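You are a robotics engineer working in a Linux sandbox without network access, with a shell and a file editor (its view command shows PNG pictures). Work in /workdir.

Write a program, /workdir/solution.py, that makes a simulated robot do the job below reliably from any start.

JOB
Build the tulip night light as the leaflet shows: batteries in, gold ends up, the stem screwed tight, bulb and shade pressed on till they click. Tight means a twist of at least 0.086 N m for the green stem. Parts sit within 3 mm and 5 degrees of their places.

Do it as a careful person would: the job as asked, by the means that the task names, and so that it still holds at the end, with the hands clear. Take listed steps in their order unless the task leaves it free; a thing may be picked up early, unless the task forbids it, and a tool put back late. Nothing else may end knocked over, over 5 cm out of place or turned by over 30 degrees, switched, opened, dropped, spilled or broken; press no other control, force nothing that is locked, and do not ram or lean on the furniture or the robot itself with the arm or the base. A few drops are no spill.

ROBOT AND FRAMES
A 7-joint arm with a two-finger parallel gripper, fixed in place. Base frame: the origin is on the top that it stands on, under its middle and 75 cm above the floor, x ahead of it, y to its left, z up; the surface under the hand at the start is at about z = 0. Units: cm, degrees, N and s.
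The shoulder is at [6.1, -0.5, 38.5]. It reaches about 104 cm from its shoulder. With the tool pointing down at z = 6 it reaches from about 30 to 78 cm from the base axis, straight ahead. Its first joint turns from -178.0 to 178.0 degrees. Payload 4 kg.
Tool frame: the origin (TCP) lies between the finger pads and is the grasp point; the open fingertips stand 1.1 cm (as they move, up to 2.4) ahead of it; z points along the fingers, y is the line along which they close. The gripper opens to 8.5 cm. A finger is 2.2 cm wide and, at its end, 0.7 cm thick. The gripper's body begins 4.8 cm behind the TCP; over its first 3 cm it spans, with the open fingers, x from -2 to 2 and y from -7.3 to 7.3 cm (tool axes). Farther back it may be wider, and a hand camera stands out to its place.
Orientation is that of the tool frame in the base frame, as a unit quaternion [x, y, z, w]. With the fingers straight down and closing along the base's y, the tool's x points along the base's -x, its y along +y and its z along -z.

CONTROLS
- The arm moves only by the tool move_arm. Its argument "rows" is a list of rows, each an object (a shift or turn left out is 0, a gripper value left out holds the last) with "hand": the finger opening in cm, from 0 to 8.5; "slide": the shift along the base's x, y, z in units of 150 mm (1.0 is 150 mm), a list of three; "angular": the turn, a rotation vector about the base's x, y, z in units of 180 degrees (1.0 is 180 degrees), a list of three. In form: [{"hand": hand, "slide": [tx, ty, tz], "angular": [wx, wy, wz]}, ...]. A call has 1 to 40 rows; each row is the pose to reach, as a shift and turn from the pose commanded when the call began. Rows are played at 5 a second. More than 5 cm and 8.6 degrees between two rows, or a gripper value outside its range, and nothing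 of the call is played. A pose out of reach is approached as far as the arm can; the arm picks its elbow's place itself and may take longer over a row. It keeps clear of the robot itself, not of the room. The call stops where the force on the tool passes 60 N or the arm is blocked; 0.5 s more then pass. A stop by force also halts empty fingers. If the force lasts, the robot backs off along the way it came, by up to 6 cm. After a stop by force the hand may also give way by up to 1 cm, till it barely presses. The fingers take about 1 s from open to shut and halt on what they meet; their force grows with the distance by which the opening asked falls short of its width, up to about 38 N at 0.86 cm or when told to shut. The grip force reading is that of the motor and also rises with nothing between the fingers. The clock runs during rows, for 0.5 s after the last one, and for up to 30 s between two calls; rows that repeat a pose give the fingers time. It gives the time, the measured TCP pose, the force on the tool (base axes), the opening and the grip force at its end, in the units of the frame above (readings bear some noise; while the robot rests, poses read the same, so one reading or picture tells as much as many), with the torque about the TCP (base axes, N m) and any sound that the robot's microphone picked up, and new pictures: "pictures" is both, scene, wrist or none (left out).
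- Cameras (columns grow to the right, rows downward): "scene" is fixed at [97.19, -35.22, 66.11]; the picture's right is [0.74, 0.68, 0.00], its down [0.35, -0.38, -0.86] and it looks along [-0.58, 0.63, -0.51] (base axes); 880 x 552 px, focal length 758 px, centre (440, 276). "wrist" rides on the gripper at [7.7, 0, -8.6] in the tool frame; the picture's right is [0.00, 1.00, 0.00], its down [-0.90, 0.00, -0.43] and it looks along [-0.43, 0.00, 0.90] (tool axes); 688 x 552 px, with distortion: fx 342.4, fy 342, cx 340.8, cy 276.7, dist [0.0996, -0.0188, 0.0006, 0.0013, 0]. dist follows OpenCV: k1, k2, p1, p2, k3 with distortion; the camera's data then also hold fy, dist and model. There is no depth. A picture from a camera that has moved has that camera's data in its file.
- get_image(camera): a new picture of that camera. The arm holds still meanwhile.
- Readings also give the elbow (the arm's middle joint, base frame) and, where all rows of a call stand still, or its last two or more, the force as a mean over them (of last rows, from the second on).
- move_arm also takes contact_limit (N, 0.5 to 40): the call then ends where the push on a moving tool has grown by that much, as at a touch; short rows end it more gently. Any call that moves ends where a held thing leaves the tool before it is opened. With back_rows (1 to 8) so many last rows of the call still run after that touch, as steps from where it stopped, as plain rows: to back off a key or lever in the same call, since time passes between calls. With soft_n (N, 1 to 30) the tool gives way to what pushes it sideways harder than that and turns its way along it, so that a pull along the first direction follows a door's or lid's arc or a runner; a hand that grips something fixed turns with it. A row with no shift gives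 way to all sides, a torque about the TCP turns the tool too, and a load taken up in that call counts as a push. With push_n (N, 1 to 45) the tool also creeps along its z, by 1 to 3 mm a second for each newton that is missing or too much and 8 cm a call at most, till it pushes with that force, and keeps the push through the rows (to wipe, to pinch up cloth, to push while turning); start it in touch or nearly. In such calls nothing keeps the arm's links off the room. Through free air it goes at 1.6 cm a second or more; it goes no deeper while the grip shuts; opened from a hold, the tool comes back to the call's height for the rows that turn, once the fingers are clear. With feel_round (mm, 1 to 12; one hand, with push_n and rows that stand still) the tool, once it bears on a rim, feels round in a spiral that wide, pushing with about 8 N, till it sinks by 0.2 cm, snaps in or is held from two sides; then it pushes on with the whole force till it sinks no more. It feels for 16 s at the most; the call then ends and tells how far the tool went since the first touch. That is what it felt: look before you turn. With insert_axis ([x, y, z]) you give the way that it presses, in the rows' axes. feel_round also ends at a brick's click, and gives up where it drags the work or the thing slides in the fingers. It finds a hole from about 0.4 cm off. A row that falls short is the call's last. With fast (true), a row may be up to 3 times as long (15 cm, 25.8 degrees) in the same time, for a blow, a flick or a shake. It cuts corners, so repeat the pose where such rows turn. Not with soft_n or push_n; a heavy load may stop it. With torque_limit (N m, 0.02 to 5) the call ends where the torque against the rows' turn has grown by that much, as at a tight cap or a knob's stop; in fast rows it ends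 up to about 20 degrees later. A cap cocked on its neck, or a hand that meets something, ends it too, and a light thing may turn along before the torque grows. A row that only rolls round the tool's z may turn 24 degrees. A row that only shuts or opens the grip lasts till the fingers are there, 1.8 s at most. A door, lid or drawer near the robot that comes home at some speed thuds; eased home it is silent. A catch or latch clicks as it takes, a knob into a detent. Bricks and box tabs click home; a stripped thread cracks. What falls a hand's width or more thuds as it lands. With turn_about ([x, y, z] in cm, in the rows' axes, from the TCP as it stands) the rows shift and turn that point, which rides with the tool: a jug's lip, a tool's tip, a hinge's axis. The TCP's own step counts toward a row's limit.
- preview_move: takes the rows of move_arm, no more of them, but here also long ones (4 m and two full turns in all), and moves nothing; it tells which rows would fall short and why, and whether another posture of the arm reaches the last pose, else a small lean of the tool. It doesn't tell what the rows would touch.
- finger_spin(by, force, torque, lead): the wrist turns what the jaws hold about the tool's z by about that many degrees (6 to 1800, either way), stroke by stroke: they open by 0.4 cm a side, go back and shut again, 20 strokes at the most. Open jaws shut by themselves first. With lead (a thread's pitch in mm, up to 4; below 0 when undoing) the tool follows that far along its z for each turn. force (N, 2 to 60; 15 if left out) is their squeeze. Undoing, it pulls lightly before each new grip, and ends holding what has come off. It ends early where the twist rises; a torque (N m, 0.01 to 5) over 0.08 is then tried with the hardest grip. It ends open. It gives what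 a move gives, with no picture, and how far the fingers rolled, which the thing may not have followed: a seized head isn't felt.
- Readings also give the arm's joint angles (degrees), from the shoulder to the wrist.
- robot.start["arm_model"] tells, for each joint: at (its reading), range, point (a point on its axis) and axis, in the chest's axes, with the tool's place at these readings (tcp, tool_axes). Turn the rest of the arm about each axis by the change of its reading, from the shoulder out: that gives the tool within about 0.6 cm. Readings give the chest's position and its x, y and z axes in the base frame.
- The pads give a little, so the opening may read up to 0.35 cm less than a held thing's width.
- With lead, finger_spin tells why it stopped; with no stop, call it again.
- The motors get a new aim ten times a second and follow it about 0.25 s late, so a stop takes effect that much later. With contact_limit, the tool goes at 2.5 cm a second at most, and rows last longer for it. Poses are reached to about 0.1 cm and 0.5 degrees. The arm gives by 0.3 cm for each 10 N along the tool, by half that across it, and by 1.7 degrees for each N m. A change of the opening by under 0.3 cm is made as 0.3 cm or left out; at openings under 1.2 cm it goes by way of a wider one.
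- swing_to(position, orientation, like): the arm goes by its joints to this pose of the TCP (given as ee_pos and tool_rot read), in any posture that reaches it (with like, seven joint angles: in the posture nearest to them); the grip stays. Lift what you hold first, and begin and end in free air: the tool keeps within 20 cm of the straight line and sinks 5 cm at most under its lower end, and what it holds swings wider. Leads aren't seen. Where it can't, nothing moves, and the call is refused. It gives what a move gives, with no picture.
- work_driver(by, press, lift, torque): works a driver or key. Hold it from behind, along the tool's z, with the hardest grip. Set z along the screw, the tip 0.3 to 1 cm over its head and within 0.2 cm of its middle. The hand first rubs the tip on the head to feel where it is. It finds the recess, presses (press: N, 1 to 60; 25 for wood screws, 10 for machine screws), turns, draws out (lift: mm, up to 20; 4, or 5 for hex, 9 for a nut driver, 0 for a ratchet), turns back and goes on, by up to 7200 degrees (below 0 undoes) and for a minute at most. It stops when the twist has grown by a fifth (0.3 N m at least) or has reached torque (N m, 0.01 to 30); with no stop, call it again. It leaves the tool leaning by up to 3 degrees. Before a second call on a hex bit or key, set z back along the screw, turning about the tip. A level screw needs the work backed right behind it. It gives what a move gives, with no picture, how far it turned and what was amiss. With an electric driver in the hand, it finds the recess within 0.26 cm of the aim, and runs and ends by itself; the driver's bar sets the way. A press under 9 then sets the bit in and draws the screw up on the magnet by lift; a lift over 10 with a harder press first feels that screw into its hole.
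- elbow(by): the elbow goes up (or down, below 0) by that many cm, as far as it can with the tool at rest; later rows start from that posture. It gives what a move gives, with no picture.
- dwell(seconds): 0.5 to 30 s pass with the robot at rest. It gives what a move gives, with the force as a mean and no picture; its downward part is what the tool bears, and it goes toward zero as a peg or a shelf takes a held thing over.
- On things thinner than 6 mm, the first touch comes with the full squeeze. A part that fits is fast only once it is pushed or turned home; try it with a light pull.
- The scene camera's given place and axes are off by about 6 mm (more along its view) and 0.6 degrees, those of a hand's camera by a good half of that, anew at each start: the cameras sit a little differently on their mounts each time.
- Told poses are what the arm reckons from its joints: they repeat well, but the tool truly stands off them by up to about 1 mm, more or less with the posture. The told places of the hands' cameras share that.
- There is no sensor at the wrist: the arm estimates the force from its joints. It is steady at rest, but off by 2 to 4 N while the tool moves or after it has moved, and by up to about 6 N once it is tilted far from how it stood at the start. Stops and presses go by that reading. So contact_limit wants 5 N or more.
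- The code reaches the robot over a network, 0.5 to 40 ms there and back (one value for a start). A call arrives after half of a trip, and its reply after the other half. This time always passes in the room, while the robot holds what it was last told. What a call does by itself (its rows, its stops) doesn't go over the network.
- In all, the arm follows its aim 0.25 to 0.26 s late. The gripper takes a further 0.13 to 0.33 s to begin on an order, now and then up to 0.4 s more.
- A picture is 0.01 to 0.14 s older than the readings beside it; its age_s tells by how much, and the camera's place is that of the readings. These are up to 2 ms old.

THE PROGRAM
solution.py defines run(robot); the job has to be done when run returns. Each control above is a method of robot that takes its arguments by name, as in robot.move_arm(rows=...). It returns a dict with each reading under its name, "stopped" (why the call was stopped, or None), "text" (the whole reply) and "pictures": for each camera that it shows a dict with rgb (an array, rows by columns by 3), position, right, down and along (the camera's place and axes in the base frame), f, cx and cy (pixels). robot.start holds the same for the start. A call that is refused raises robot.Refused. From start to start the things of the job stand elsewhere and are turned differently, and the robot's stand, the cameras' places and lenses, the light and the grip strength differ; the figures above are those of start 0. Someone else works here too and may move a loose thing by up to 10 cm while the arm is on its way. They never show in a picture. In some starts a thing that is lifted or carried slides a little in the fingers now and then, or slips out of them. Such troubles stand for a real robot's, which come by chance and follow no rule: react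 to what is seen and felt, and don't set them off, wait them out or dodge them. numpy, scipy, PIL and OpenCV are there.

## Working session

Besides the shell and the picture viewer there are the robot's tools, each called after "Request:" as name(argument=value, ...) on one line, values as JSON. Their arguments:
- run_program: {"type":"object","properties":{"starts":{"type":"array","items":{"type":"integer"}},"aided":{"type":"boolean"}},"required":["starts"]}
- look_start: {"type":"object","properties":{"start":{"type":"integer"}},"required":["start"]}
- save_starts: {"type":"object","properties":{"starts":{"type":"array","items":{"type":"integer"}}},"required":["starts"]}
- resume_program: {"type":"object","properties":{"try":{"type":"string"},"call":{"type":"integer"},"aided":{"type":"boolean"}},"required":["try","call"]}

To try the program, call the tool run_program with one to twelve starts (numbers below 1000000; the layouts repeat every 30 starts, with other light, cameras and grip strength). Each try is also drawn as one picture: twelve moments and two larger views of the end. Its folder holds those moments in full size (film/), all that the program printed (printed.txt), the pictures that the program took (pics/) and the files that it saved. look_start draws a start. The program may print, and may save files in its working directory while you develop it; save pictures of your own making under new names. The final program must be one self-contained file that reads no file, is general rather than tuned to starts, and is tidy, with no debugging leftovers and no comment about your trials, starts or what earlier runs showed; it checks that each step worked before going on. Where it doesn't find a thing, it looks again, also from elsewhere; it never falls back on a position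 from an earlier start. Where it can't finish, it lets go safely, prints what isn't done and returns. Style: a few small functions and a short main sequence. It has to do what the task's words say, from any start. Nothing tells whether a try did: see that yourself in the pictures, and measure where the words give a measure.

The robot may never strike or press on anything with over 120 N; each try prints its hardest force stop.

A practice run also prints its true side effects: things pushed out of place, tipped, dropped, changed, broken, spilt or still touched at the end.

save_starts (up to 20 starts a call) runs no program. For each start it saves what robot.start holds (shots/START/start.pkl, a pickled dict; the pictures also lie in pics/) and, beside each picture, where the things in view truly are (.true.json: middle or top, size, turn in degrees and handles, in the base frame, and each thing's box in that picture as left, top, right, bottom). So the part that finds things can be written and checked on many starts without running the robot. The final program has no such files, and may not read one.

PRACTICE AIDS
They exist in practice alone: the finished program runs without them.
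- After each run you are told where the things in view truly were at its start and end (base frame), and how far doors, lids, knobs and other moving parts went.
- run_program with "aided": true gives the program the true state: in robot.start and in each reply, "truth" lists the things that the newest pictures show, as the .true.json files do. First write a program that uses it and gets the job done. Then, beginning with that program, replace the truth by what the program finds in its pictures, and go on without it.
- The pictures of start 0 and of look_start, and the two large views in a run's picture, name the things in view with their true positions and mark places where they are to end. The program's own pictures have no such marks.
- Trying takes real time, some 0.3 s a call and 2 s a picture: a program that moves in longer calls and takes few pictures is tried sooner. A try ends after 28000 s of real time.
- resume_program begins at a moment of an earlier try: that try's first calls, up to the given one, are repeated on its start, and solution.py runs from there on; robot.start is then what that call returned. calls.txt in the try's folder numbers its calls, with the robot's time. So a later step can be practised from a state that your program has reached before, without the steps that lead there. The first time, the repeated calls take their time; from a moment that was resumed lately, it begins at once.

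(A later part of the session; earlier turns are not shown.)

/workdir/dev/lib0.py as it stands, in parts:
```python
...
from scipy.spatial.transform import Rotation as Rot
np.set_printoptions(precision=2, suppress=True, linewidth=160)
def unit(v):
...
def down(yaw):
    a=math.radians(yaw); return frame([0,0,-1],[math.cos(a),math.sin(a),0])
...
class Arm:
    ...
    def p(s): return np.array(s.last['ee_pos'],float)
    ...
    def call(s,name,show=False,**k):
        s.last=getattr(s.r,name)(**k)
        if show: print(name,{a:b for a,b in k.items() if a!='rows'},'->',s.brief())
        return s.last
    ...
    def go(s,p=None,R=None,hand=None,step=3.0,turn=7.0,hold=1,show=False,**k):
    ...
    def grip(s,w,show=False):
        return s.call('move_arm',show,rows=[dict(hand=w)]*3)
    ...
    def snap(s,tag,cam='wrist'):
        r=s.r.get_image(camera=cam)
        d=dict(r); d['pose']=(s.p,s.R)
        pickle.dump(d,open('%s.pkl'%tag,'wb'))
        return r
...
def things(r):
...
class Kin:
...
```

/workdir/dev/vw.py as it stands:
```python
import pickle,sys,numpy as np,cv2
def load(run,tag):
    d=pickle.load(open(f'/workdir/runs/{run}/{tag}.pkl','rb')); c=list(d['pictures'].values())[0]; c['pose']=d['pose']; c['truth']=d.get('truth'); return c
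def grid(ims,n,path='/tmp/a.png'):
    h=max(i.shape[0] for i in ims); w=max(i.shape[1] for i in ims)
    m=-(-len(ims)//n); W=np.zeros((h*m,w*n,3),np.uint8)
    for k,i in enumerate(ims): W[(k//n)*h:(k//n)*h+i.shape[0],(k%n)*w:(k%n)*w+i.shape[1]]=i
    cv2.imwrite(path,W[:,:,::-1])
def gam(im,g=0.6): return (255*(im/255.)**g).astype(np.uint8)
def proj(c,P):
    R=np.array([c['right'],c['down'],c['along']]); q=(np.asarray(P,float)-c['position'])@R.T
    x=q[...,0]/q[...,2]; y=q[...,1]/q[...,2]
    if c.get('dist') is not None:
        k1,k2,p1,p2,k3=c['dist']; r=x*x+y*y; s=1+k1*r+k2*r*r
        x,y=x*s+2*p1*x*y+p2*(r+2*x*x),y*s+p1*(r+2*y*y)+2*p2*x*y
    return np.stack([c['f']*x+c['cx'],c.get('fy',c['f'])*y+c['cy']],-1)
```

```bash
cd /workdir; ls -l --time-style=full-iso runs/008*/solution.py runs/008*/printed.txt runs/009*/solution.py runs/009*/printed.txt; cat runs/008*/printed.txt | cut -c1-330
```

```text
-rw-r--r-- 1 agent agent 4852 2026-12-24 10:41:25.901817686 +0000 runs/008_start27/printed.txt
-rw-r--r-- 1 agent agent 6599 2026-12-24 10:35:27.003993046 +0000 runs/008_start27/solution.py
-rw-r--r-- 1 agent agent 4330 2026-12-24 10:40:30.215541961 +0000 runs/008_start5/printed.txt
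-rw-r--r-- 1 agent agent 6599 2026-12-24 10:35:24.970195911 +0000 runs/008_start5/solution.py
dict_keys(['pot', 'battery', 'battery2', 'cover', 'ring', 'stem', 'bulb', 'shade', 'mat', 'stand', 'leaflet'])
move_arm {} -> t15.2 p[ 31.89 -11.1    6.56] F[-0.7, -0.8, 0.0] M[0.09, 0.01, -0.04] w1.40 g22.5 mean force: [-0.78, -0.69, 0.01]
move_arm {} -> t22.1 p[ 42.98 -29.87  12.14] F[-0.5, -0.6, -0.1] M[0.1, 0.02, -0.12] w1.40 g22.9 
move_arm {'contact_limit': 6} -> t24.6 p[ 42.96 -29.75   8.45] F[0.6, -0.4, 1.4] M[0.12, 0.05, -0.11] w1.40 g22.3 stopped in row 10: the force on the tool changed by as much as was asked; the commanded pose now lies on the row's line, as far along as the tool got
   TRUE battery [43.0, -29.8, 5.0] -152.0 1 [2.5, 7.6]
move_arm {} -> t26.2 p[ 42.96 -29.75   8.45] F[-0.1, -0.6, 0.4] M[0.12, 0.05, -0.1] w2.60 g0.1 mean force: [0.16, -0.51, 0.6]
   TRUE battery [43.0, -29.7, 5.0] -152.0 0 [2.5, 7.5]
move_arm {} -> t35.1 p[ 36.06 -16.54   6.56] F[0.8, -1.1, 1.4] M[0.21, 0.13, -0.1] w1.40 g24.8 mean force: [0.56, -1.13, 1.28]
move_arm {} -> t41.8 p[ 44.71 -25.68  12.03] F[0.8, 0.1, -0.7] M[-0.01, 0.2, -0.21] w1.40 g24.9 
move_arm {'contact_limit': 6} -> t44.2 p[ 44.68 -25.79   8.9 ] F[0.1, 0.1, 1.3] M[0.08, -0.08, -0.14] w1.40 g24.7 stopped in row 9: the force on the tool changed by as much as was asked; the commanded pose now lies on the row's line, as far along as the tool got
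   TRUE battery2 [44.6, -25.9, 5.0] 56.0 0 [2.5, 7.5]
move_arm {} -> t45.7 p[ 44.68 -25.79   8.89] F[-0.6, -0.1, 0.9] M[0.06, -0.04, -0.13] w2.60 g0.0 mean force: [-0.46, -0.07, 1.12]
   TRUE battery2 [44.6, -25.9, 5.0] 56.0 0 [2.5, 7.5]
move_arm {} -> t55.3 p[44.19  4.39  5.5 ] F[-0.4, 0.5, 0.4] M[-0.06, 0.11, -0.1] w3.07 g28.2 mean force: [-0.24, 0.56, 0.31]
move_arm {} -> t61.3 p[ 43.82 -27.73  15.65] F[-1.7, 0.5, 0.5] M[-0.05, -0.04, -0.21] w3.07 g27.3 
move_arm {'contact_limit': 6} -> t64.4 p[ 43.77 -27.84  10.68] F[-1.1, 0.5, 2.3] M[0.0, -0.03, 0.03] w3.07 g27.3 stopped in row 12: the force on the tool changed by as much as was asked; the commanded pose now lies on the row's line, as far along as the tool got
   TRUE cover [43.8, -27.8, 7.5] 92.0 0 [5.8, 9.2]
move_arm {} -> t66.1 p[ 43.77 -27.84  10.68] F[-1.1, 0.1, 1.8] M[0.0, -0.02, 0.03] w4.97 g0.1 mean force: [-1.08, 0.14, 1.96]
   TRUE cover [43.8, -27.8, 7.5] 92.0 0 [5.8, 9.2]
move_arm {} -> t74.2 p[ 64.6  -31.28   8.08] F[-1.5, 0.0, 0.9] M[-0.06, -0.1, -0.17] w1.17 g28.1 mean force: [-1.57, 0.02, 0.83]
move_arm {} -> t79.8 p[ 43.86 -27.83  18.26] F[-0.9, 0.8, 1.3] M[-0.06, 0.08, -0.06] w1.17 g28.2 
move_arm {'contact_limit': 5} -> t81.6 p[ 43.82 -27.8   17.05] F[-0.1, 0.7, 1.4] M[-0.06, 0.11, -0.12] w1.17 g28.0 stopped in row 6: the force on the tool changed by as much as was asked; the commanded pose now lies on the row's line, as far along as the tool got
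   TRUE stem [43.8, -27.8, 14.6] 64.0 0 [9.6, 19.6]
move_arm {} -> t83.2 p[ 43.82 -27.8   17.05] F[-0.3, 0.7, 1.0] M[-0.03, 0.11, -0.12] w2.47 g0.0 mean force: [-0.26, 0.68, 1.05]
   TRUE stem [43.8, -27.8, 14.6] 64.0 0 [9.6, 19.6]
finger_spin {'by': 360, 'force': 15, 'torque': 0.11} -> t105.5 p[ 43.81 -27.83  16.95] F[-0.6, -0.1, 1.2] M[0.01, -0.14, -0.08] w1.87 g0.1 mean force: [-0.6, -0.25, 1.18] | fingers rolled: 360.0 | strokes: 3
   TRUE stem [43.8, -27.8, 14.5] 64.0 0 [9.5, 19.5]
   TRUE pot [43.8, -27.8, 5.5] -113.0 0 [0.6, 10.3]
[-3.3, 48.9, 54.9, 101.5, -47.9, 56.3, -138.8]
finger_spin {'by': 360, 'force': 15, 'torque': 0.11} -> t136.8 p[ 43.8  -27.88  16.88] F[-0.5, 0.9, 0.9] M[-0.03, 0.05, -0.1] w1.87 g0.0 mean force: [-0.86, 0.84, 0.24] | fingers rolled: 360.0 | strokes: 3
   TRUE stem [43.8, -27.9, 14.4] 64.0 0 [9.4, 19.4]
   TRUE pot [43.8, -27.9, 5.5] -114.0 0 [0.6, 10.3]
[-3.5, 48.7, 54.5, 101.7, -47.9, 55.7, -138.8]
finger_spin {'by': 360, 'force': 15, 'torque': 0.11} -> t168.2 p[ 43.79 -27.85  16.81] F[-0.7, 1.0, 0.5] M[-0.03, 0.1, -0.18] w1.87 g0.0 mean force: [-0.72, 0.96, 0.43] | fingers rolled: 360.0 | strokes: 3
   TRUE stem [43.8, -27.9, 14.3] 65.0 0 [9.3, 19.3]
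   TRUE pot [43.8, -27.9, 5.5] -114.0 0 [0.6, 10.3]
[-3.5, 48.7, 54.3, 101.8, -47.7, 55.4, -138.6]
finger_spin {'by': 360, 'force': 15, 'torque': 0.11} -> t199.0 p[ 43.91 -27.78  16.73] F[-1.5, -0.6, 2.6] M[0.14, -0.12, -0.03] w1.87 g0.0 mean force: [-1.48, -0.57, 2.68] | fingers rolled: 360.0 | strokes: 3
   TRUE stem [43.8, -27.8, 14.2] 65.0 0 [9.2, 19.2]
   TRUE pot [43.8, -27.8, 5.5] -114.0 0 [0.6, 10.3]
[-3.4, 49.0, 54.3, 101.3, -47.5, 55.9, -139.0]
finger_spin {'by': 360, 'force': 15, 'torque': 0.11} -> t219.5 p[ 43.81 -27.86  16.71] F[-0.4, 0.7, 1.1] M[-0.06, 0.18, -0.04] w1.87 g0.0 mean force: [-0.48, 0.69, 1.07] | fingers rolled: 3.0 | strokes: 2 | stopped: the twist at the wrist rose to the torque asked for
   TRUE stem [43.8, -27.8, 14.2] 54.0 0 [9.2, 19.2]
   TRUE pot [43.8, -27.8, 5.5] -114.0 0 [0.6, 10.3]
[-29.5, 38.6, 10.4, 100.8, -9.5, 41.1, -2.9]
dict_keys(['pot', 'battery', 'battery2', 'cover', 'ring', 'stem', 'bulb', 'shade', 'mat', 'stand', 'leaflet'])
move_arm {} -> t14.8 p[ 49.48 -18.64   6.61] F[-0.4, 0.1, 0.6] M[0.01, -0.16, 0.04] w1.39 g37.0 mean force: [-0.29, 0.15, 0.67]
move_arm {} -> t20.2 p[ 34.25 -13.29  12.11] F[0.3, -0.5, 2.0] M[0.05, -0.05, 0.09] w1.39 g36.7 
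move_arm {'contact_limit': 6} -> t22.8 p[ 34.24 -13.36   8.5 ] F[0.7, -1.7, 0.9] M[0.16, 0.13, 0.1] w1.39 g36.8 stopped in row 10: the force on the tool changed by as much as was asked; the commanded pose now lies on the row's line, as far along as the tool got
   TRUE battery [34.2, -13.3, 5.0] -43.0 0 [2.5, 7.5]
move_arm {} -> t24.3 p[ 34.24 -13.36   8.5 ] F[1.0, -1.6, -0.2] M[0.14, 0.15, 0.09] w2.57 g0.0 mean force: [0.74, -1.59, 0.03]
   TRUE battery [34.2, -13.3, 5.0] -43.0 0 [2.5, 7.5]
move_arm {} -> t32.4 p[63.49 -6.09  6.62] F[0.4, -0.1, -0.6] M[0.0, -0.08, 0.1] w1.39 g30.0 mean force: [0.34, -0.13, -0.44]
move_arm {} -> t38.5 p[ 30.48 -11.31  12.16] F[0.7, -0.1, -1.6] M[-0.08, 0.02, 0.14] w1.39 g30.9 
move_arm {'contact_limit': 6} -> t41.0 p[ 30.45 -11.31   8.52] F[1.2, 0.9, 1.2] M[-0.32, 0.08, 0.19] w1.39 g30.9 stopped in row 9: the force on the tool changed by as much as was asked; the commanded pose now lies on the row's line, as far along as the tool got
   TRUE battery2 [30.4, -11.3, 5.0] 13.0 1 [2.5, 7.5]
move_arm {} -> t42.5 p[ 30.36 -11.24   8.51] F[-0.1, 0.1, 0.6] M[0.01, -0.14, 0.15] w2.57 g0.1 mean force: [0.1, 0.14, 0.64]
   TRUE battery2 [30.4, -11.3, 5.0] 13.0 0 [2.5, 7.5]
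move_arm {} -> t51.7 p[43.12  4.83  5.48] F[0.1, -0.4, -0.6] M[0.06, -0.13, 0.08] w1.97 g0.0 mean force: [0.16, -0.31, -0.46]
move_arm {} -> t57.2 p[ 32.29 -12.25  15.6 ] F[2.8, -0.2, -0.4] M[-0.01, 0.32, 0.07] w1.97 g0.0 
move_arm {'contact_limit': 6} -> t60.4 p[ 32.28 -12.29  10.  ] F[0.5, -0.5, -0.1] M[0.09, 0.03, 0.26] w1.97 g0.1 
   TRUE cover [42.7, 11.6, 2.3] 177.0 0 [0.6, 4.0]
move_arm {} -> t62.1 p[ 32.3  -12.29  10.01] F[0.2, 0.4, -0.3] M[-0.13, -0.1, 0.24] w4.97 g0.0 mean force: [0.18, 0.08, -0.22]
   TRUE cover [42.7, 11.6, 2.3] 177.0 0 [0.6, 4.0]
move_arm {} -> t69.6 p[ 41.36 -21.99   8.07] F[0.5, -0.9, -1.3] M[-0.01, 0.1, 0.15] w1.20 g42.8 mean force: [0.58, -0.92, -1.28]
move_arm {} -> t74.5 p[ 32.32 -12.3   18.31] F[-0.8, 0.1, -0.6] M[-0.06, -0.17, -0.05] w1.20 g42.7 
move_arm {'contact_limit': 5} -> t76.3 p[ 32.24 -12.3   17.12] F[-0.2, -0.5, 1.4] M[0.1, -0.05, 0.23] w1.20 g43.2 stopped in row 6: the force on the tool changed by as much as was asked; the commanded pose now lies on the row's line, as far along as the tool got
   TRUE stem [32.3, -12.3, 14.6] -54.0 0 [9.6, 19.6]
move_arm {} -> t77.9 p[ 32.32 -12.25  17.1 ] F[0.7, -0.1, 0.8] M[0.02, 0.07, 0.09] w2.57 g0.0 mean force: [0.34, -0.33, 0.75]
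   TRUE stem [32.3, -12.3, 14.6] -54.0 0 [9.6, 19.6]
finger_spin {'by': 360, 'force': 15, 'torque': 0.11} -> t100.8 p[ 32.29 -12.29  17.05] F[1.3, 0.8, 0.6] M[-0.14, 0.0, -0.01] w1.85 g0.0 mean force: [1.09, 0.86, -0.28] | fingers rolled: 360.0 | strokes: 3
   TRUE stem [32.3, -12.3, 14.5] -55.0 0 [9.5, 19.5]
   TRUE pot [32.3, -12.3, 5.5] 152.0 0 [0.6, 10.3]
[16.6, 32.9, 57.7, 135.4, -50.7, 36.4, -124.5]
finger_spin {'by': 360, 'force': 15, 'torque': 0.11} -> t132.6 p[ 32.22 -12.26  17.02] F[1.0, -1.0, -0.4] M[0.22, 0.15, -0.1] w1.85 g0.1 mean force: [1.07, -0.79, -0.3] | fingers rolled: 360.0 | strokes: 3
   TRUE stem [32.3, -12.3, 14.4] -55.0 0 [9.4, 19.4]
   TRUE pot [32.3, -12.3, 5.5] 152.0 0 [0.6, 10.3]
[17.5, 33.6, 58.9, 135.5, -51.5, 37.0, -123.6]
finger_spin {'by': 360, 'force': 15, 'torque': 0.11} -> t164.3 p[ 32.25 -12.26  16.97] F[1.4, -1.5, -0.9] M[0.21, 0.28, -0.07] w1.85 g0.1 mean force: [1.27, -1.85, -0.78] | fingers rolled: 360.0 | strokes: 3
   TRUE stem [32.3, -12.3, 14.3] -55.0 0 [9.3, 19.3]
   TRUE pot [32.3, -12.3, 5.5] 152.0 0 [0.6, 10.3]
[18.5, 34.3, 59.9, 135.4, -51.7, 37.5, -123.6]
finger_spin {'by': 360, 'force': 15, 'torque': 0.11} -> t203.7 p[ 32.18 -12.27  16.89] F[0.4, 0.0, -1.2] M[0.0, 0.1, -0.03] w1.85 g0.1 mean force: [0.53, 0.13, -1.18] | fingers rolled: 321.0 | strokes: 4 | stopped: the twist at the wrist rose to the torque asked for
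   TRUE stem [32.2, -12.3, 14.2] -53.0 0 [9.2, 19.2]
   TRUE pot [32.2, -12.3, 5.5] 150.0 0 [0.6, 10.3]
[12.1, 30.7, 50.1, 134.7, -44.5, 33.2, -94.3]ls: cannot access 'runs/009*/solution.py': No such file or directory
ls: cannot access 'runs/009*/printed.txt': No such file or directory
```

```bash
cd /workdir && cat > dev/e5.py <<'EOF'
def run(robot):
    A=Arm(robot); K=Kin(pickle.load(open('/workdir/shots/27/start.pkl','rb')))
    def T(): return things(robot.preview_move(rows=[dict(slide=[0,0,0])]))
    def tell(n): x=T().get(n); print('   TRUE',n,x and (x['centre'],x['yaw'],x['tilt'],x['foot_top_z']))
    def az(c): return math.degrees(math.atan2(c[1],c[0]-6))
    def over(c,z,yaw,hand=None):
        if A.p[2]<z: A.go([A.p[0],A.p[1],z])
        A.go([c[0],c[1],max(z,A.p[2])],down(yaw),step=4.5,turn=8,hand=hand,hold=0)
    def pick(n,h,w,wg,yaw=None,up=28):
        x=T()[n]; c=x['centre']; yaw=az(c) if yaw is None else yaw
        over(c,up,yaw,w)
        A.go([c[0],c[1],x['foot_top_z'][0]+h+3],down(yaw))
        x=T()[n]; c=x['centre']; z=x['foot_top_z'][0]+h
        A.go([c[0],c[1],z+3],down(yaw)); A.go([c[0],c[1],z],down(yaw),step=1.5)
        A.grip(wg,show=True)
    P=np.array([43.8,-27.8,.6]); Z=np.array([0,0,1.]); y=az(P)
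    A.go(P+Z*22); A.go(P+Z*16.2,down(y+80),hand=2.5)
    for tq in (.13,.16,.2):
        A.call('finger_spin',True,by=360,force=15,torque=tq,lead=1); tell('stem'); tell('pot'); print(A.last['joint angles'])
    A.go(P+Z*26); A.go(P+Z*26,down(y))
    pick('ring',3.5,4.5,1.4,yaw=69-180+0*90)
    over(P,28,y); A.go(P+Z*22.6,down(y));A.go(P+Z*22.6,down(y),show=True); A.snap('ring_over')
    A.go(P+Z*13.6,down(y),step=.5,contact_limit=6,show=True); tell('ring')
    A.grip(4.5); tell('ring'); A.go(P+Z*28); A.snap('ring_done')
    pick('bulb',3.0,4,0)
    over(P,28,y); A.go(P+Z*22.2,down(y));A.go(P+Z*22.2,down(y),show=True); A.snap('bulb_over')
    A.go(P+Z*20,down(y),step=.3,contact_limit=5,show=True); tell('bulb')
    for f in (8,14,20,26):
        A.call('move_arm',True,rows=[{}]*8,push_n=f); tell('bulb')
    A.grip(4); tell('bulb'); A.go(P+Z*28); A.snap('bulb_done')
    pick('shade',3.2,7,0)
    over(P,28,y); A.go(P+Z*24.2,down(y));A.go(P+Z*24.2,down(y),show=True); A.snap('shade_over')
    A.go(P+Z*20,down(y),step=.3,contact_limit=5,show=True); tell('shade')
    for f in (8,14,20,26):
        A.call('move_arm',True,rows=[{}]*8,push_n=f); tell('shade')
    A.grip(7); tell('shade'); A.go(P+Z*32); A.snap('shade_done')
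EOF
cat dev/lib0.py dev/e5.py > solution.py; sed -i "s/if show: print(name,{a:b for a,b in k.items() if a!='rows'},'->',s.brief())/if show: print(name,{a:b for a,b in k.items() if a!='rows'},'->',s.brief()[:260],file=LOG,flush=True)/" solution.py; sed -i "s/^np.set_print/LOG=open('log.txt','w')\nimport functools; print=functools.partial(print,file=LOG,flush=True)\nnp.set_print/" solution.py; tail -2 runs/008_start27/calls.txt
```

```text
82 221.1 s move_arm
83 221.2 s get_image
```

Request:
resume_program(try="runs/008_start27", call=83, aided=true)

```text
start 27: the program ran to its end; ended at 384 s after 85 calls; force stops 0; side effects: none; picture: runs/009_start27/film.png
truly, at the start (base frame, cm): cream lamp pot middle [43.8, -27.8, 5.5], turned -113.0 degrees; blue battery middle [31.9, -11.1, 3.1], turned -62.0 degrees; blue battery middle [36.1, -16.6, 3.1], turned 140.0 degrees; brown battery cover middle [44.2, 4.4, 2.3], turned 140.0 degrees; green leaf ring middle [61.2, -21.6, 3.8], turned 69.0 degrees; green stem middle [64.6, -31.3, 5.6], turned 73.0 degrees; white bulb middle [72.0, -23.5, 2.1], turned -145.0 degrees; purple tulip shade middle [62.9, -39.3, 3.3], turned -12.0 degrees; night light leaflet middle [75.2, 7.5, 13.3], turned -45.0 degrees; brown work mat middle [53.4, -14.4, 0.3], turned -46.0 degrees; battery stand middle [38.8, -4.9, 1.5], turned -46.0 degrees; toy panda middle [56.9, 33.6, 5.0], turned -45.0 degrees
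truly, at the end (base frame, cm): cream lamp pot middle [42.7, -28.9, 5.4], turned 97.0 degrees; brown battery cover middle [42.6, -29.1, 7.4], turned -59.0 degrees; green leaf ring middle [48.8, -22.7, 1.9], turned 141.0 degrees; green stem middle [41.8, -29.8, 14.0], turned -105.0 degrees; white bulb middle [48.8, -24.6, 2.1], turned 163.0 degrees; purple tulip shade middle [76.8, -10.4, 2.3], turned -144.0 degrees; brown work mat middle [53.5, -14.4, 0.3], turned -46.0 degrees; battery stand middle [38.8, -4.9, 1.5], turned -46.0 degrees
truly, parts that move: trolley castor turns from 0 (shut) to 360 (open) degrees: 0 at the start, 0 to 0 on the way, 0 at the end; trolley wheel turns from 0 (shut) to 360 (open) degrees: 0 at the start, 0 to 0 on the way, 0 at the end
```

```bash
cd /workdir; cat runs/009*/log.txt | sed 's/mean force: \[[^]]*\]//; s/M\[[^]]*\]//'
```

```text
finger_spin {'by': 360, 'force': 15, 'torque': 0.13, 'lead': 1} -> t237.4 p[ 43.8  -27.84  16.75] F[-0.4, 0.8, 1.1]  w1.87 g0.0  | fingers rolled: 2.0 | strokes: 2 | stopped: the twist at the wrist rose to the torque asked for
   TRUE stem ([43.8, -27.8, 14.2], 50.0, 0, [9.2, 19.2])
   TRUE pot ([43.8, -27.8, 5.5], -114.0, 0, [0.6, 10.3])
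[-44.1, 39.5, -11.7, 99.8, 11.3, 41.9, 65.4]
finger_spin {'by': 360, 'force': 15, 'torque': 0.16, 'lead': 1} -> t249.2 p[ 43.84 -27.81  16.74] F[-1.0, -0.5, 1.0]  w1.87 g0.1  | fingers rolled: 2.0 | strokes: 2 | stopped: the twist at the wrist rose to the torque asked for
   TRUE stem ([43.8, -27.8, 14.2], 45.0, 0, [9.2, 19.2])
   TRUE pot ([43.8, -27.8, 5.5], -114.0, 0, [0.6, 10.3])
[-43.2, 39.4, -10.5, 99.9, 10.2, 41.7, 61.9]
finger_spin {'by': 360, 'force': 15, 'torque': 0.2, 'lead': 1} -> t291.3 p[ 43.51 -27.94  16.8 ] F[-1.7, -0.7, 0.3]  w1.85 g0.1  | fingers rolled: 286.0 | strokes: 5 | stopped: the twist at the wrist rose to the torque asked for
   TRUE stem ([41.8, -29.8, 14.0], -105.0, 9, [8.8, 19.3])
   TRUE pot ([42.7, -28.9, 5.4], 98.0, 9, [-0.4, 11.1])
[-15.7, 41.3, 32.7, 101.6, -29.8, 45.7, -62.5]
move_arm {} -> t305.8 p[ 61.2  -21.62   4.08] F[-0.5, -0.4, 1.2]  w2.39 g26.2 
move_arm {} -> t312.8 p[ 43.86 -27.82  23.25] F[-1.1, -0.7, 1.2]  w2.39 g25.9 
move_arm {'contact_limit': 6} -> t316.2 p[ 43.84 -27.75  17.26] F[-1.7, 1.5, 2.9]  w2.39 g25.9 stopped in row 14: the force on the tool changed by as much as was asked; the commanded pose now lies on the row's line, as far along as the tool got
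   TRUE ring ([43.8, -27.7, 17.0], 144.0, 0, [13.8, 20.2])
   TRUE ring ([48.7, -22.7, 1.9], 139.0, 88, [0.5, 3.3])
move_arm {} -> t328.1 p[ 72.   -23.49   3.6 ] F[-2.1, -0.7, 0.9]  w1.77 g27.5 
move_arm {} -> t335.0 p[ 43.81 -27.81  22.79] F[-1.2, -0.5, 1.3]  w1.77 g27.7 
move_arm {'contact_limit': 5} -> t337.4 p[ 43.81 -27.76  20.55] F[-1.2, -0.6, 1.8]  w1.77 g27.9 
   TRUE bulb ([43.8, -27.8, 19.1], -157.0, 0, [17.6, 20.6])
move_arm {'push_n': 8} -> t339.6 p[ 43.77 -27.71  19.08] F[-1.2, 0.9, 1.3]  w1.77 g27.8 
   TRUE bulb ([43.8, -27.7, 17.6], -157.0, 0, [16.1, 19.1])
move_arm {'push_n': 14} -> t341.7 p[ 43.89 -27.81  17.04] F[-3.5, 1.3, 13.0]  w1.77 g28.1 
   TRUE bulb ([43.9, -27.8, 15.6], -157.0, 0, [14.0, 17.1])
move_arm {'push_n': 20} -> t343.9 p[ 43.93 -27.86  17.01] F[-4.2, 2.1, 19.4]  w1.77 g27.8 
   TRUE bulb ([43.9, -27.9, 15.5], -157.0, 1, [14.0, 17.0])
move_arm {'push_n': 26} -> t346.0 p[ 43.99 -27.99  17.01] F[-5.4, 2.1, 26.0]  w1.77 g28.3 
   TRUE bulb ([44.0, -28.0, 15.5], -157.0, 1, [14.0, 17.0])
   TRUE bulb ([48.8, -24.6, 2.1], 163.0, 0, [0.6, 3.6])
move_arm {} -> t359.2 p[ 62.95 -39.29   3.75] F[-1.4, 1.6, 2.6]  w4.68 g27.8 
move_arm {} -> t367.2 p[ 43.79 -27.82  24.79] F[-2.0, -0.6, 2.0]  w4.55 g25.1 
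move_arm {'contact_limit': 5} -> t370.7 p[ 43.82 -27.78  20.61] F[-1.7, 0.1, 2.6]  w4.47 g23.1 
   TRUE shade ([43.8, -27.7, 20.1], 1.0, 1, [17.4, 22.8])
move_arm {'push_n': 8} -> t372.9 p[ 43.91 -27.8   20.58] F[-2.0, 1.6, 8.1]  w4.47 g22.5 
   TRUE shade ([43.8, -27.7, 20.1], 1.0, 1, [17.4, 22.8])
move_arm {'push_n': 14} -> t375.1 p[ 43.96 -27.89  20.57] F[-2.1, 1.9, 14.2]  w4.47 g22.2 
   TRUE shade ([43.9, -27.9, 20.0], 1.0, 1, [17.3, 22.7])
move_arm {'push_n': 20} -> t377.2 p[ 43.96 -27.95  20.53] F[-2.9, 3.0, 21.7]  w4.47 g22.6 
   TRUE shade ([43.9, -27.9, 20.0], 1.0, 1, [17.3, 22.7])
move_arm {'push_n': 26} -> t379.4 p[ 43.99 -28.08  20.51] F[-3.2, 2.8, 25.3]  w4.47 g22.2 
   TRUE shade ([43.9, -28.0, 20.0], 1.0, 1, [17.3, 22.7])
   TRUE shade ([76.8, -10.4, 2.3], -144.0, 110, [-1.5, 6.2])
```

```bash
cd /workdir && python3 - <<'EOF'
s=open('solution.py').read()
a=s.index("    A.go(P+Z*22); A.go(P+Z*16.2"); b=s.index("    pick('ring'")
s=s[:a]+s[b:]
s=s.replace("A.go(P+Z*20,down(y),step=.3,contact_limit=5,show=True); tell('shade')","A.go(P+Z*21,down(y),step=.3,contact_limit=5,show=True); tell('shade')")
s=s.replace("for f in (8,14,20,26)","for f in (6,10,14,18,22,26)")
s=s.replace("A.snap('shade_done')","A.snap('shade_done'); A.snap('sc','scene')")
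open('solution.py','w').write(s)
EOF
```

```text
(no output)
```

Request:
resume_program(try="runs/008_start27", call=83, aided=true)

```text
start 27: the program ran to its end; ended at 316 s after 81 calls; force stops 0; side effects: none; picture: runs/010_start27/film.png
truly, at the start (base frame, cm): cream lamp pot middle [43.8, -27.8, 5.5], turned -113.0 degrees; blue battery middle [31.9, -11.1, 3.1], turned -62.0 degrees; blue battery middle [36.1, -16.6, 3.1], turned 140.0 degrees; brown battery cover middle [44.2, 4.4, 2.3], turned 140.0 degrees; green leaf ring middle [61.2, -21.6, 3.8], turned 69.0 degrees; green stem middle [64.6, -31.3, 5.6], turned 73.0 degrees; white bulb middle [72.0, -23.5, 2.1], turned -145.0 degrees; purple tulip shade middle [62.9, -39.3, 3.3], turned -12.0 degrees; night light leaflet middle [75.2, 7.5, 13.3], turned -45.0 degrees; brown work mat middle [53.4, -14.4, 0.3], turned -46.0 degrees; battery stand middle [38.8, -4.9, 1.5], turned -46.0 degrees; toy panda middle [56.9, 33.6, 5.0], turned -45.0 degrees
truly, at the end (base frame, cm): cream lamp pot middle [43.9, -27.9, 5.5], turned -113.0 degrees; brown battery cover middle [43.8, -27.9, 7.5], turned 91.0 degrees; green leaf ring middle [43.8, -27.9, 14.2], turned 145.0 degrees; green stem middle [43.9, -27.9, 14.2], turned 55.0 degrees; white bulb middle [43.9, -27.9, 19.7], turned -157.0 degrees; purple tulip shade middle [43.9, -27.9, 21.4], turned -10.0 degrees; brown work mat middle [53.5, -14.4, 0.3], turned -46.0 degrees; battery stand middle [38.8, -4.9, 1.5], turned -46.0 degrees
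```

```bash
cd /workdir; cat runs/010*/log.txt | sed 's/mean force: \[[^]]*\]//; s/M\[[^]]*\]//'; python3 -c "
import sys; sys.path.insert(0,'dev')
from vw import *
grid([gam(load('008_start27',t)['rgb'],.8)[130:500,170:520] for t in ['battery_over','battery2_over','cover_over','stem_over','stem_done']]+[gam(load('010_start27',t)['rgb'],.8)[130:500,170:520] for t in ['ring_over','bulb_over','bulb_done','shade_over','shade_done']],5)
"
```

```text
move_arm {} -> t230.4 p[ 61.19 -21.55   4.11] F[-0.4, -0.7, 2.1]  w2.39 g25.7 
move_arm {} -> t237.4 p[ 43.84 -27.77  23.24] F[-1.5, 1.1, 0.1]  w2.39 g25.6 
move_arm {'contact_limit': 6} -> t242.0 p[ 43.76 -27.81  14.49] F[-0.6, 0.6, 2.2]  w2.39 g25.7 stopped in row 20: the force on the tool changed by as much as was asked; the commanded pose now lies on the row's line, as far along as the tool got
   TRUE ring ([43.8, -27.8, 14.2], 144.0, 0, [11.0, 17.4])
   TRUE ring ([43.8, -27.8, 14.2], 144.0, 0, [11.0, 17.4])
move_arm {} -> t254.2 p[ 71.95 -23.54   3.58] F[-0.9, 0.0, 1.2]  w1.77 g28.0 
move_arm {} -> t261.2 p[ 43.87 -27.78  22.79] F[-0.9, 0.2, 1.9]  w1.77 g27.4 
move_arm {'contact_limit': 5} -> t263.3 p[ 43.75 -27.8   21.29] F[-1.4, 0.2, 1.8]  w1.77 g27.5 stopped in row 8: the force on the tool changed by as much as was asked; the commanded pose now lies on the row's line, as far along as the tool got
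   TRUE bulb ([43.8, -27.8, 19.8], -162.0, 0, [18.3, 21.3])
move_arm {'push_n': 6} -> t265.5 p[ 43.8  -27.84  21.27] F[-2.1, 1.1, 7.4]  w1.77 g27.7 
   TRUE bulb ([43.9, -27.9, 19.8], -161.0, 0, [18.3, 21.3])
move_arm {'push_n': 10} -> t267.6 p[ 43.8  -27.87  21.29] F[-2.8, 1.6, 9.6]  w1.77 g28.1 
   TRUE bulb ([43.9, -27.9, 19.8], -161.0, 0, [18.3, 21.3])
move_arm {'push_n': 14} -> t269.8 p[ 43.81 -27.87  21.28] F[-2.4, 1.3, 12.4]  w1.77 g28.3 
   TRUE bulb ([43.9, -27.9, 19.8], -161.0, 0, [18.3, 21.3])
move_arm {'push_n': 18} -> t271.9 p[ 43.82 -27.88  21.25] F[-3.9, 2.2, 17.7]  w1.77 g27.6 
   TRUE bulb ([43.9, -27.9, 19.8], -161.0, 1, [18.3, 21.3])
move_arm {'push_n': 22} -> t274.1 p[ 43.82 -27.87  21.15] F[-5.5, 3.2, 21.1]  w1.77 g28.2  | heard: snap
   TRUE bulb ([43.9, -27.9, 19.7], -160.0, 0, [18.2, 21.2])
move_arm {'push_n': 26} -> t276.3 p[ 43.87 -27.9   21.15] F[-7.3, 3.8, 27.1]  w1.77 g28.6 
   TRUE bulb ([43.9, -27.9, 19.7], -160.0, 0, [18.2, 21.2])
   TRUE bulb ([43.8, -27.9, 19.7], -160.0, 0, [18.2, 21.2])
move_arm {} -> t289.6 p[ 62.9  -39.29   3.85] F[-2.3, 0.0, 4.0]  w4.68 g27.5 
move_arm {} -> t296.0 p[ 43.79 -27.85  24.82] F[-0.7, -0.7, 1.7]  w4.68 g27.5 
move_arm {'contact_limit': 5} -> t298.9 p[ 43.82 -27.83  22.1 ] F[-2.3, -0.8, 1.7]  w4.68 g27.8 stopped in row 11: the force on the tool changed by as much as was asked; the commanded pose now lies on the row's line, as far along as the tool got
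   TRUE shade ([43.8, -27.8, 21.5], -14.0, 0, [18.8, 24.2])
move_arm {'push_n': 6} -> t301.0 p[ 43.86 -27.84  22.09] F[-2.2, -0.9, 6.0]  w4.68 g27.7 
   TRUE shade ([43.9, -27.8, 21.5], -14.0, 0, [18.8, 24.1])
move_arm {'push_n': 10} -> t303.2 p[ 43.87 -27.84  22.08] F[-2.4, -1.1, 9.5]  w4.68 g27.4 
   TRUE shade ([43.9, -27.8, 21.5], -14.0, 0, [18.8, 24.1])
move_arm {'push_n': 14} -> t305.3 p[ 43.89 -27.86  22.07] F[-3.5, -0.3, 13.5]  w4.68 g27.6 
   TRUE shade ([43.9, -27.9, 21.5], -14.0, 0, [18.8, 24.1])
move_arm {'push_n': 18} -> t307.5 p[ 43.9  -27.87  22.05] F[-4.1, 0.2, 18.6]  w4.68 g27.5 
   TRUE shade ([43.9, -27.9, 21.5], -14.0, 0, [18.8, 24.1])
move_arm {'push_n': 22} -> t309.7 p[ 43.87 -27.92  21.91] F[-6.2, 1.6, 21.3]  w4.68 g28.0  | heard: snap
   TRUE shade ([43.9, -27.9, 21.4], -14.0, 0, [18.7, 24.0])
move_arm {'push_n': 26} -> t311.8 p[ 43.97 -27.97  21.18] F[-4.8, 0.6, 23.0]  w4.63 g26.2 
   TRUE shade ([43.9, -27.9, 21.4], -11.0, 0, [18.7, 24.0])
   TRUE shade ([43.9, -27.9, 21.4], -10.0, 0, [18.7, 24.0])
```

View /tmp/a.png

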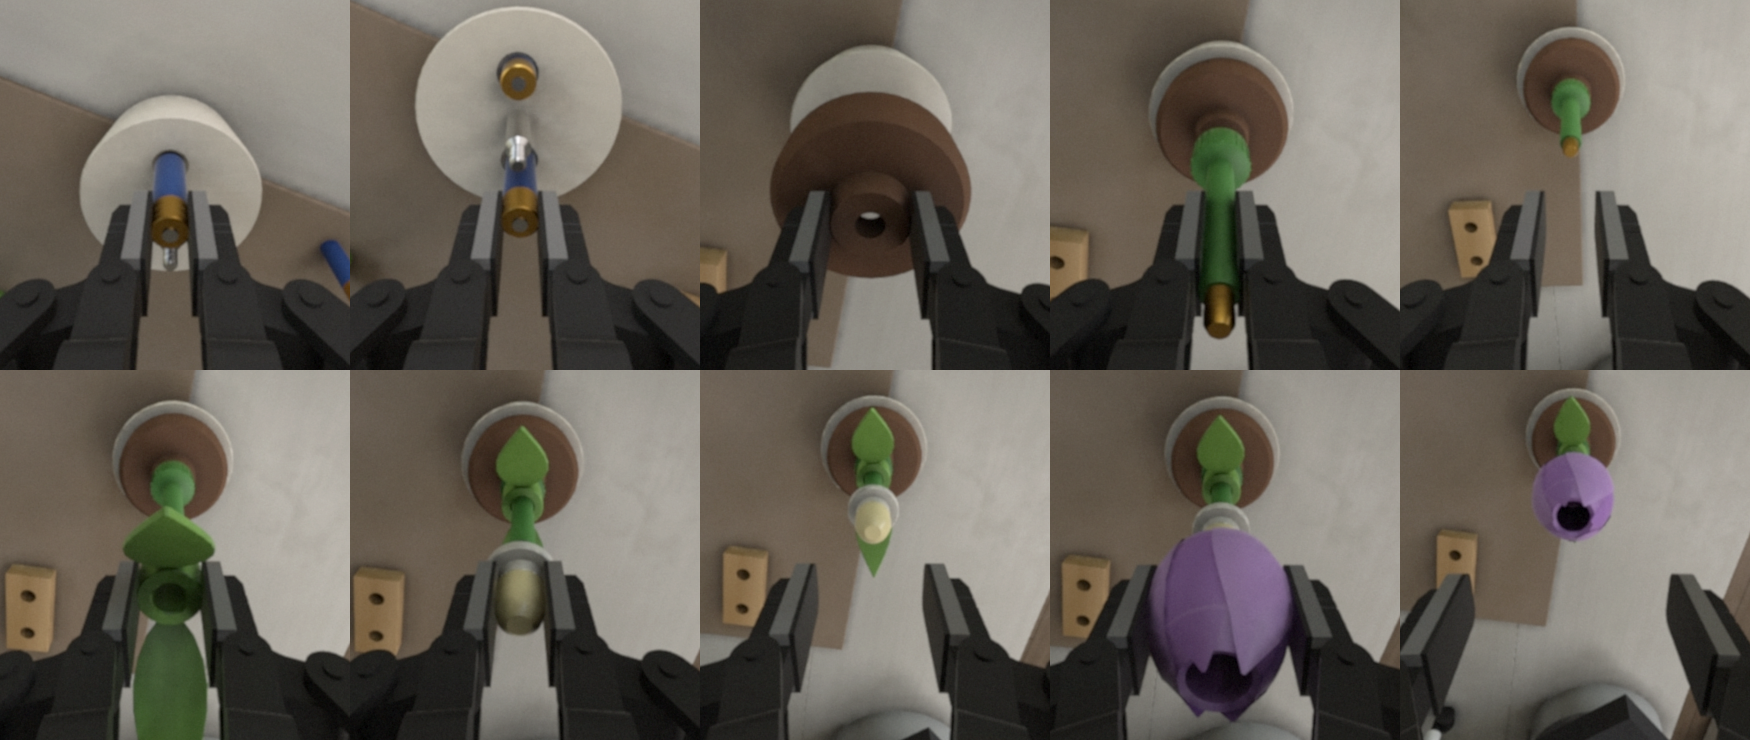

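```bash
cd /workdir && cat > dev/col.py <<'EOF'
import sys,os,json; sys.path.insert(0,'/workdir/dev')
from vw import *
import collections
D=collections.defaultdict(list)
for s in sorted(map(int,os.listdir('shots'))):
    d=pickle.load(open(f'shots/{s}/start.pkl','rb')); c=d['pictures']['scene']
    t=json.load(open(f'shots/{s}/pics/000_scene.true.json'))['things']
    im=cv2.GaussianBlur(c['rgb'].astype(np.float32),(0,0),.8)
    px=im[::4,::4].reshape(-1,3); g=px.sum(1); white=np.median(px[g>np.percentile(g,60)],0)
    D['white'].append(white); im=im/white
    for x in t:
        n=x['name'].split()[-1]
        if 'size' not in x or x['tilt']>10 or n not in('pot','battery','cover','ring','stem','bulb','shade','mat','stand') or 'toy' in x['name']: continue
        b=x['box']; u0=proj(c,x['centre']); off=np.array([(b[0]+b[2])/2,(b[1]+b[3])/2])-u0
        if n in('mat','ring','stem','pot'): off*=0
        if n in ('ring','stem'):
            p=im[b[1]:b[3],b[0]:b[2]].reshape(-1,3); p=p[p[:,1]>1.3*np.maximum(p[:,0],p[:,2])]
            if len(p): D[n].append(np.median(p,0))
            continue
        for nm,dz in {'battery':[('blue',-1),('gold',1.6)],'cover':[('cover',-1.5),('cover',0)],'bulb':[('bulb',.3)],'pot':[('potside',-4)],'mat':[('mat',0)],'shade':[('shade',-.5)],'stand':[('stand',.5)]}[n]:
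            u=(proj(c,np.add(x['centre'],[0,0,dz]))+off).astype(int)
            D[nm].append(np.median(im[u[1]-1:u[1]+2,u[0]-1:u[0]+2].reshape(-1,3),0))
for k,v in D.items():
    v=np.array(v); a=np.log(v[:,0]/v[:,1]); b=np.log(v[:,1]/v[:,2]); L=v.mean(1)
    q=lambda x:np.percentile(x,[3,20,50,80,97]).round(2)
    print(k.ljust(8),len(v),'a',q(a),'b',q(b),'L',q(L))
EOF
python3 dev/col.py; python3 -c "
import sys; sys.path.insert(0,'dev')
from vw import *
d=pickle.load(open('shots/63/start.pkl','rb'))
grid([d['pictures']['scene']['rgb'],d['pictures']['wrist']['rgb']],2); print(d['ee_pos'],d['joint angles'],d['elbow'])"
```

```text
white    50 a [-0.06 -0.04 -0.02 -0.    0.02] b [-0.    0.03  0.04  0.06  0.08] L [111.81 119.78 128.27 135.86 143.93]
potside  50 a [-0.02  0.    0.01  0.02  0.05] b [0.02 0.03 0.04 0.06 0.09] L [0.63 0.98 1.05 1.16 1.28]
blue     97 a [-0.69 -0.64 -0.57 -0.5  -0.38] b [-0.87 -0.83 -0.78 -0.74 -0.7 ] L [0.21 0.3  0.33 0.36 0.4 ]
gold     97 a [0.26 0.31 0.35 0.41 0.46] b [0.65 0.86 0.98 1.25 1.49] L [0.29 0.36 0.41 0.48 0.54]
cover    100 a [0.3  0.34 0.37 0.4  0.42] b [0.21 0.24 0.28 0.31 0.34] L [0.24 0.27 0.3  0.36 0.41]
ring     50 a [-0.4  -0.38 -0.36 -0.34 -0.32] b [0.45 0.61 0.68 0.77 0.86] L [0.43 0.53 0.57 0.66 0.78]
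stem     43 a [-0.59 -0.57 -0.55 -0.54 -0.47] b [0.59 0.65 0.69 0.71 0.77] L [0.31 0.4  0.42 0.44 0.49]
bulb     50 a [0.01 0.02 0.03 0.04 0.08] b [0.22 0.25 0.26 0.29 0.33] L [0.8  1.   1.08 1.14 1.2 ]
shade    34 a [0.21 0.23 0.27 0.31 0.38] b [-0.62 -0.58 -0.54 -0.47 -0.42] L [0.62 0.82 0.97 1.05 1.14]
mat      26 a [-0.19  0.01  0.13  0.14  0.16] b [0.04 0.06 0.14 0.17 0.74] L [0.36 0.43 0.49 0.76 1.14]
stand    34 a [0.23 0.24 0.25 0.25 0.26] b [0.4  0.41 0.44 0.45 0.47] L [0.55 0.57 0.61 0.63 0.65]
[9.79, 44.91, 32.63] [78.4, 23.9, -9.5, 91.8, 4.1, 64.7, 91.1] [10.01, 16.5, 77.01]
```

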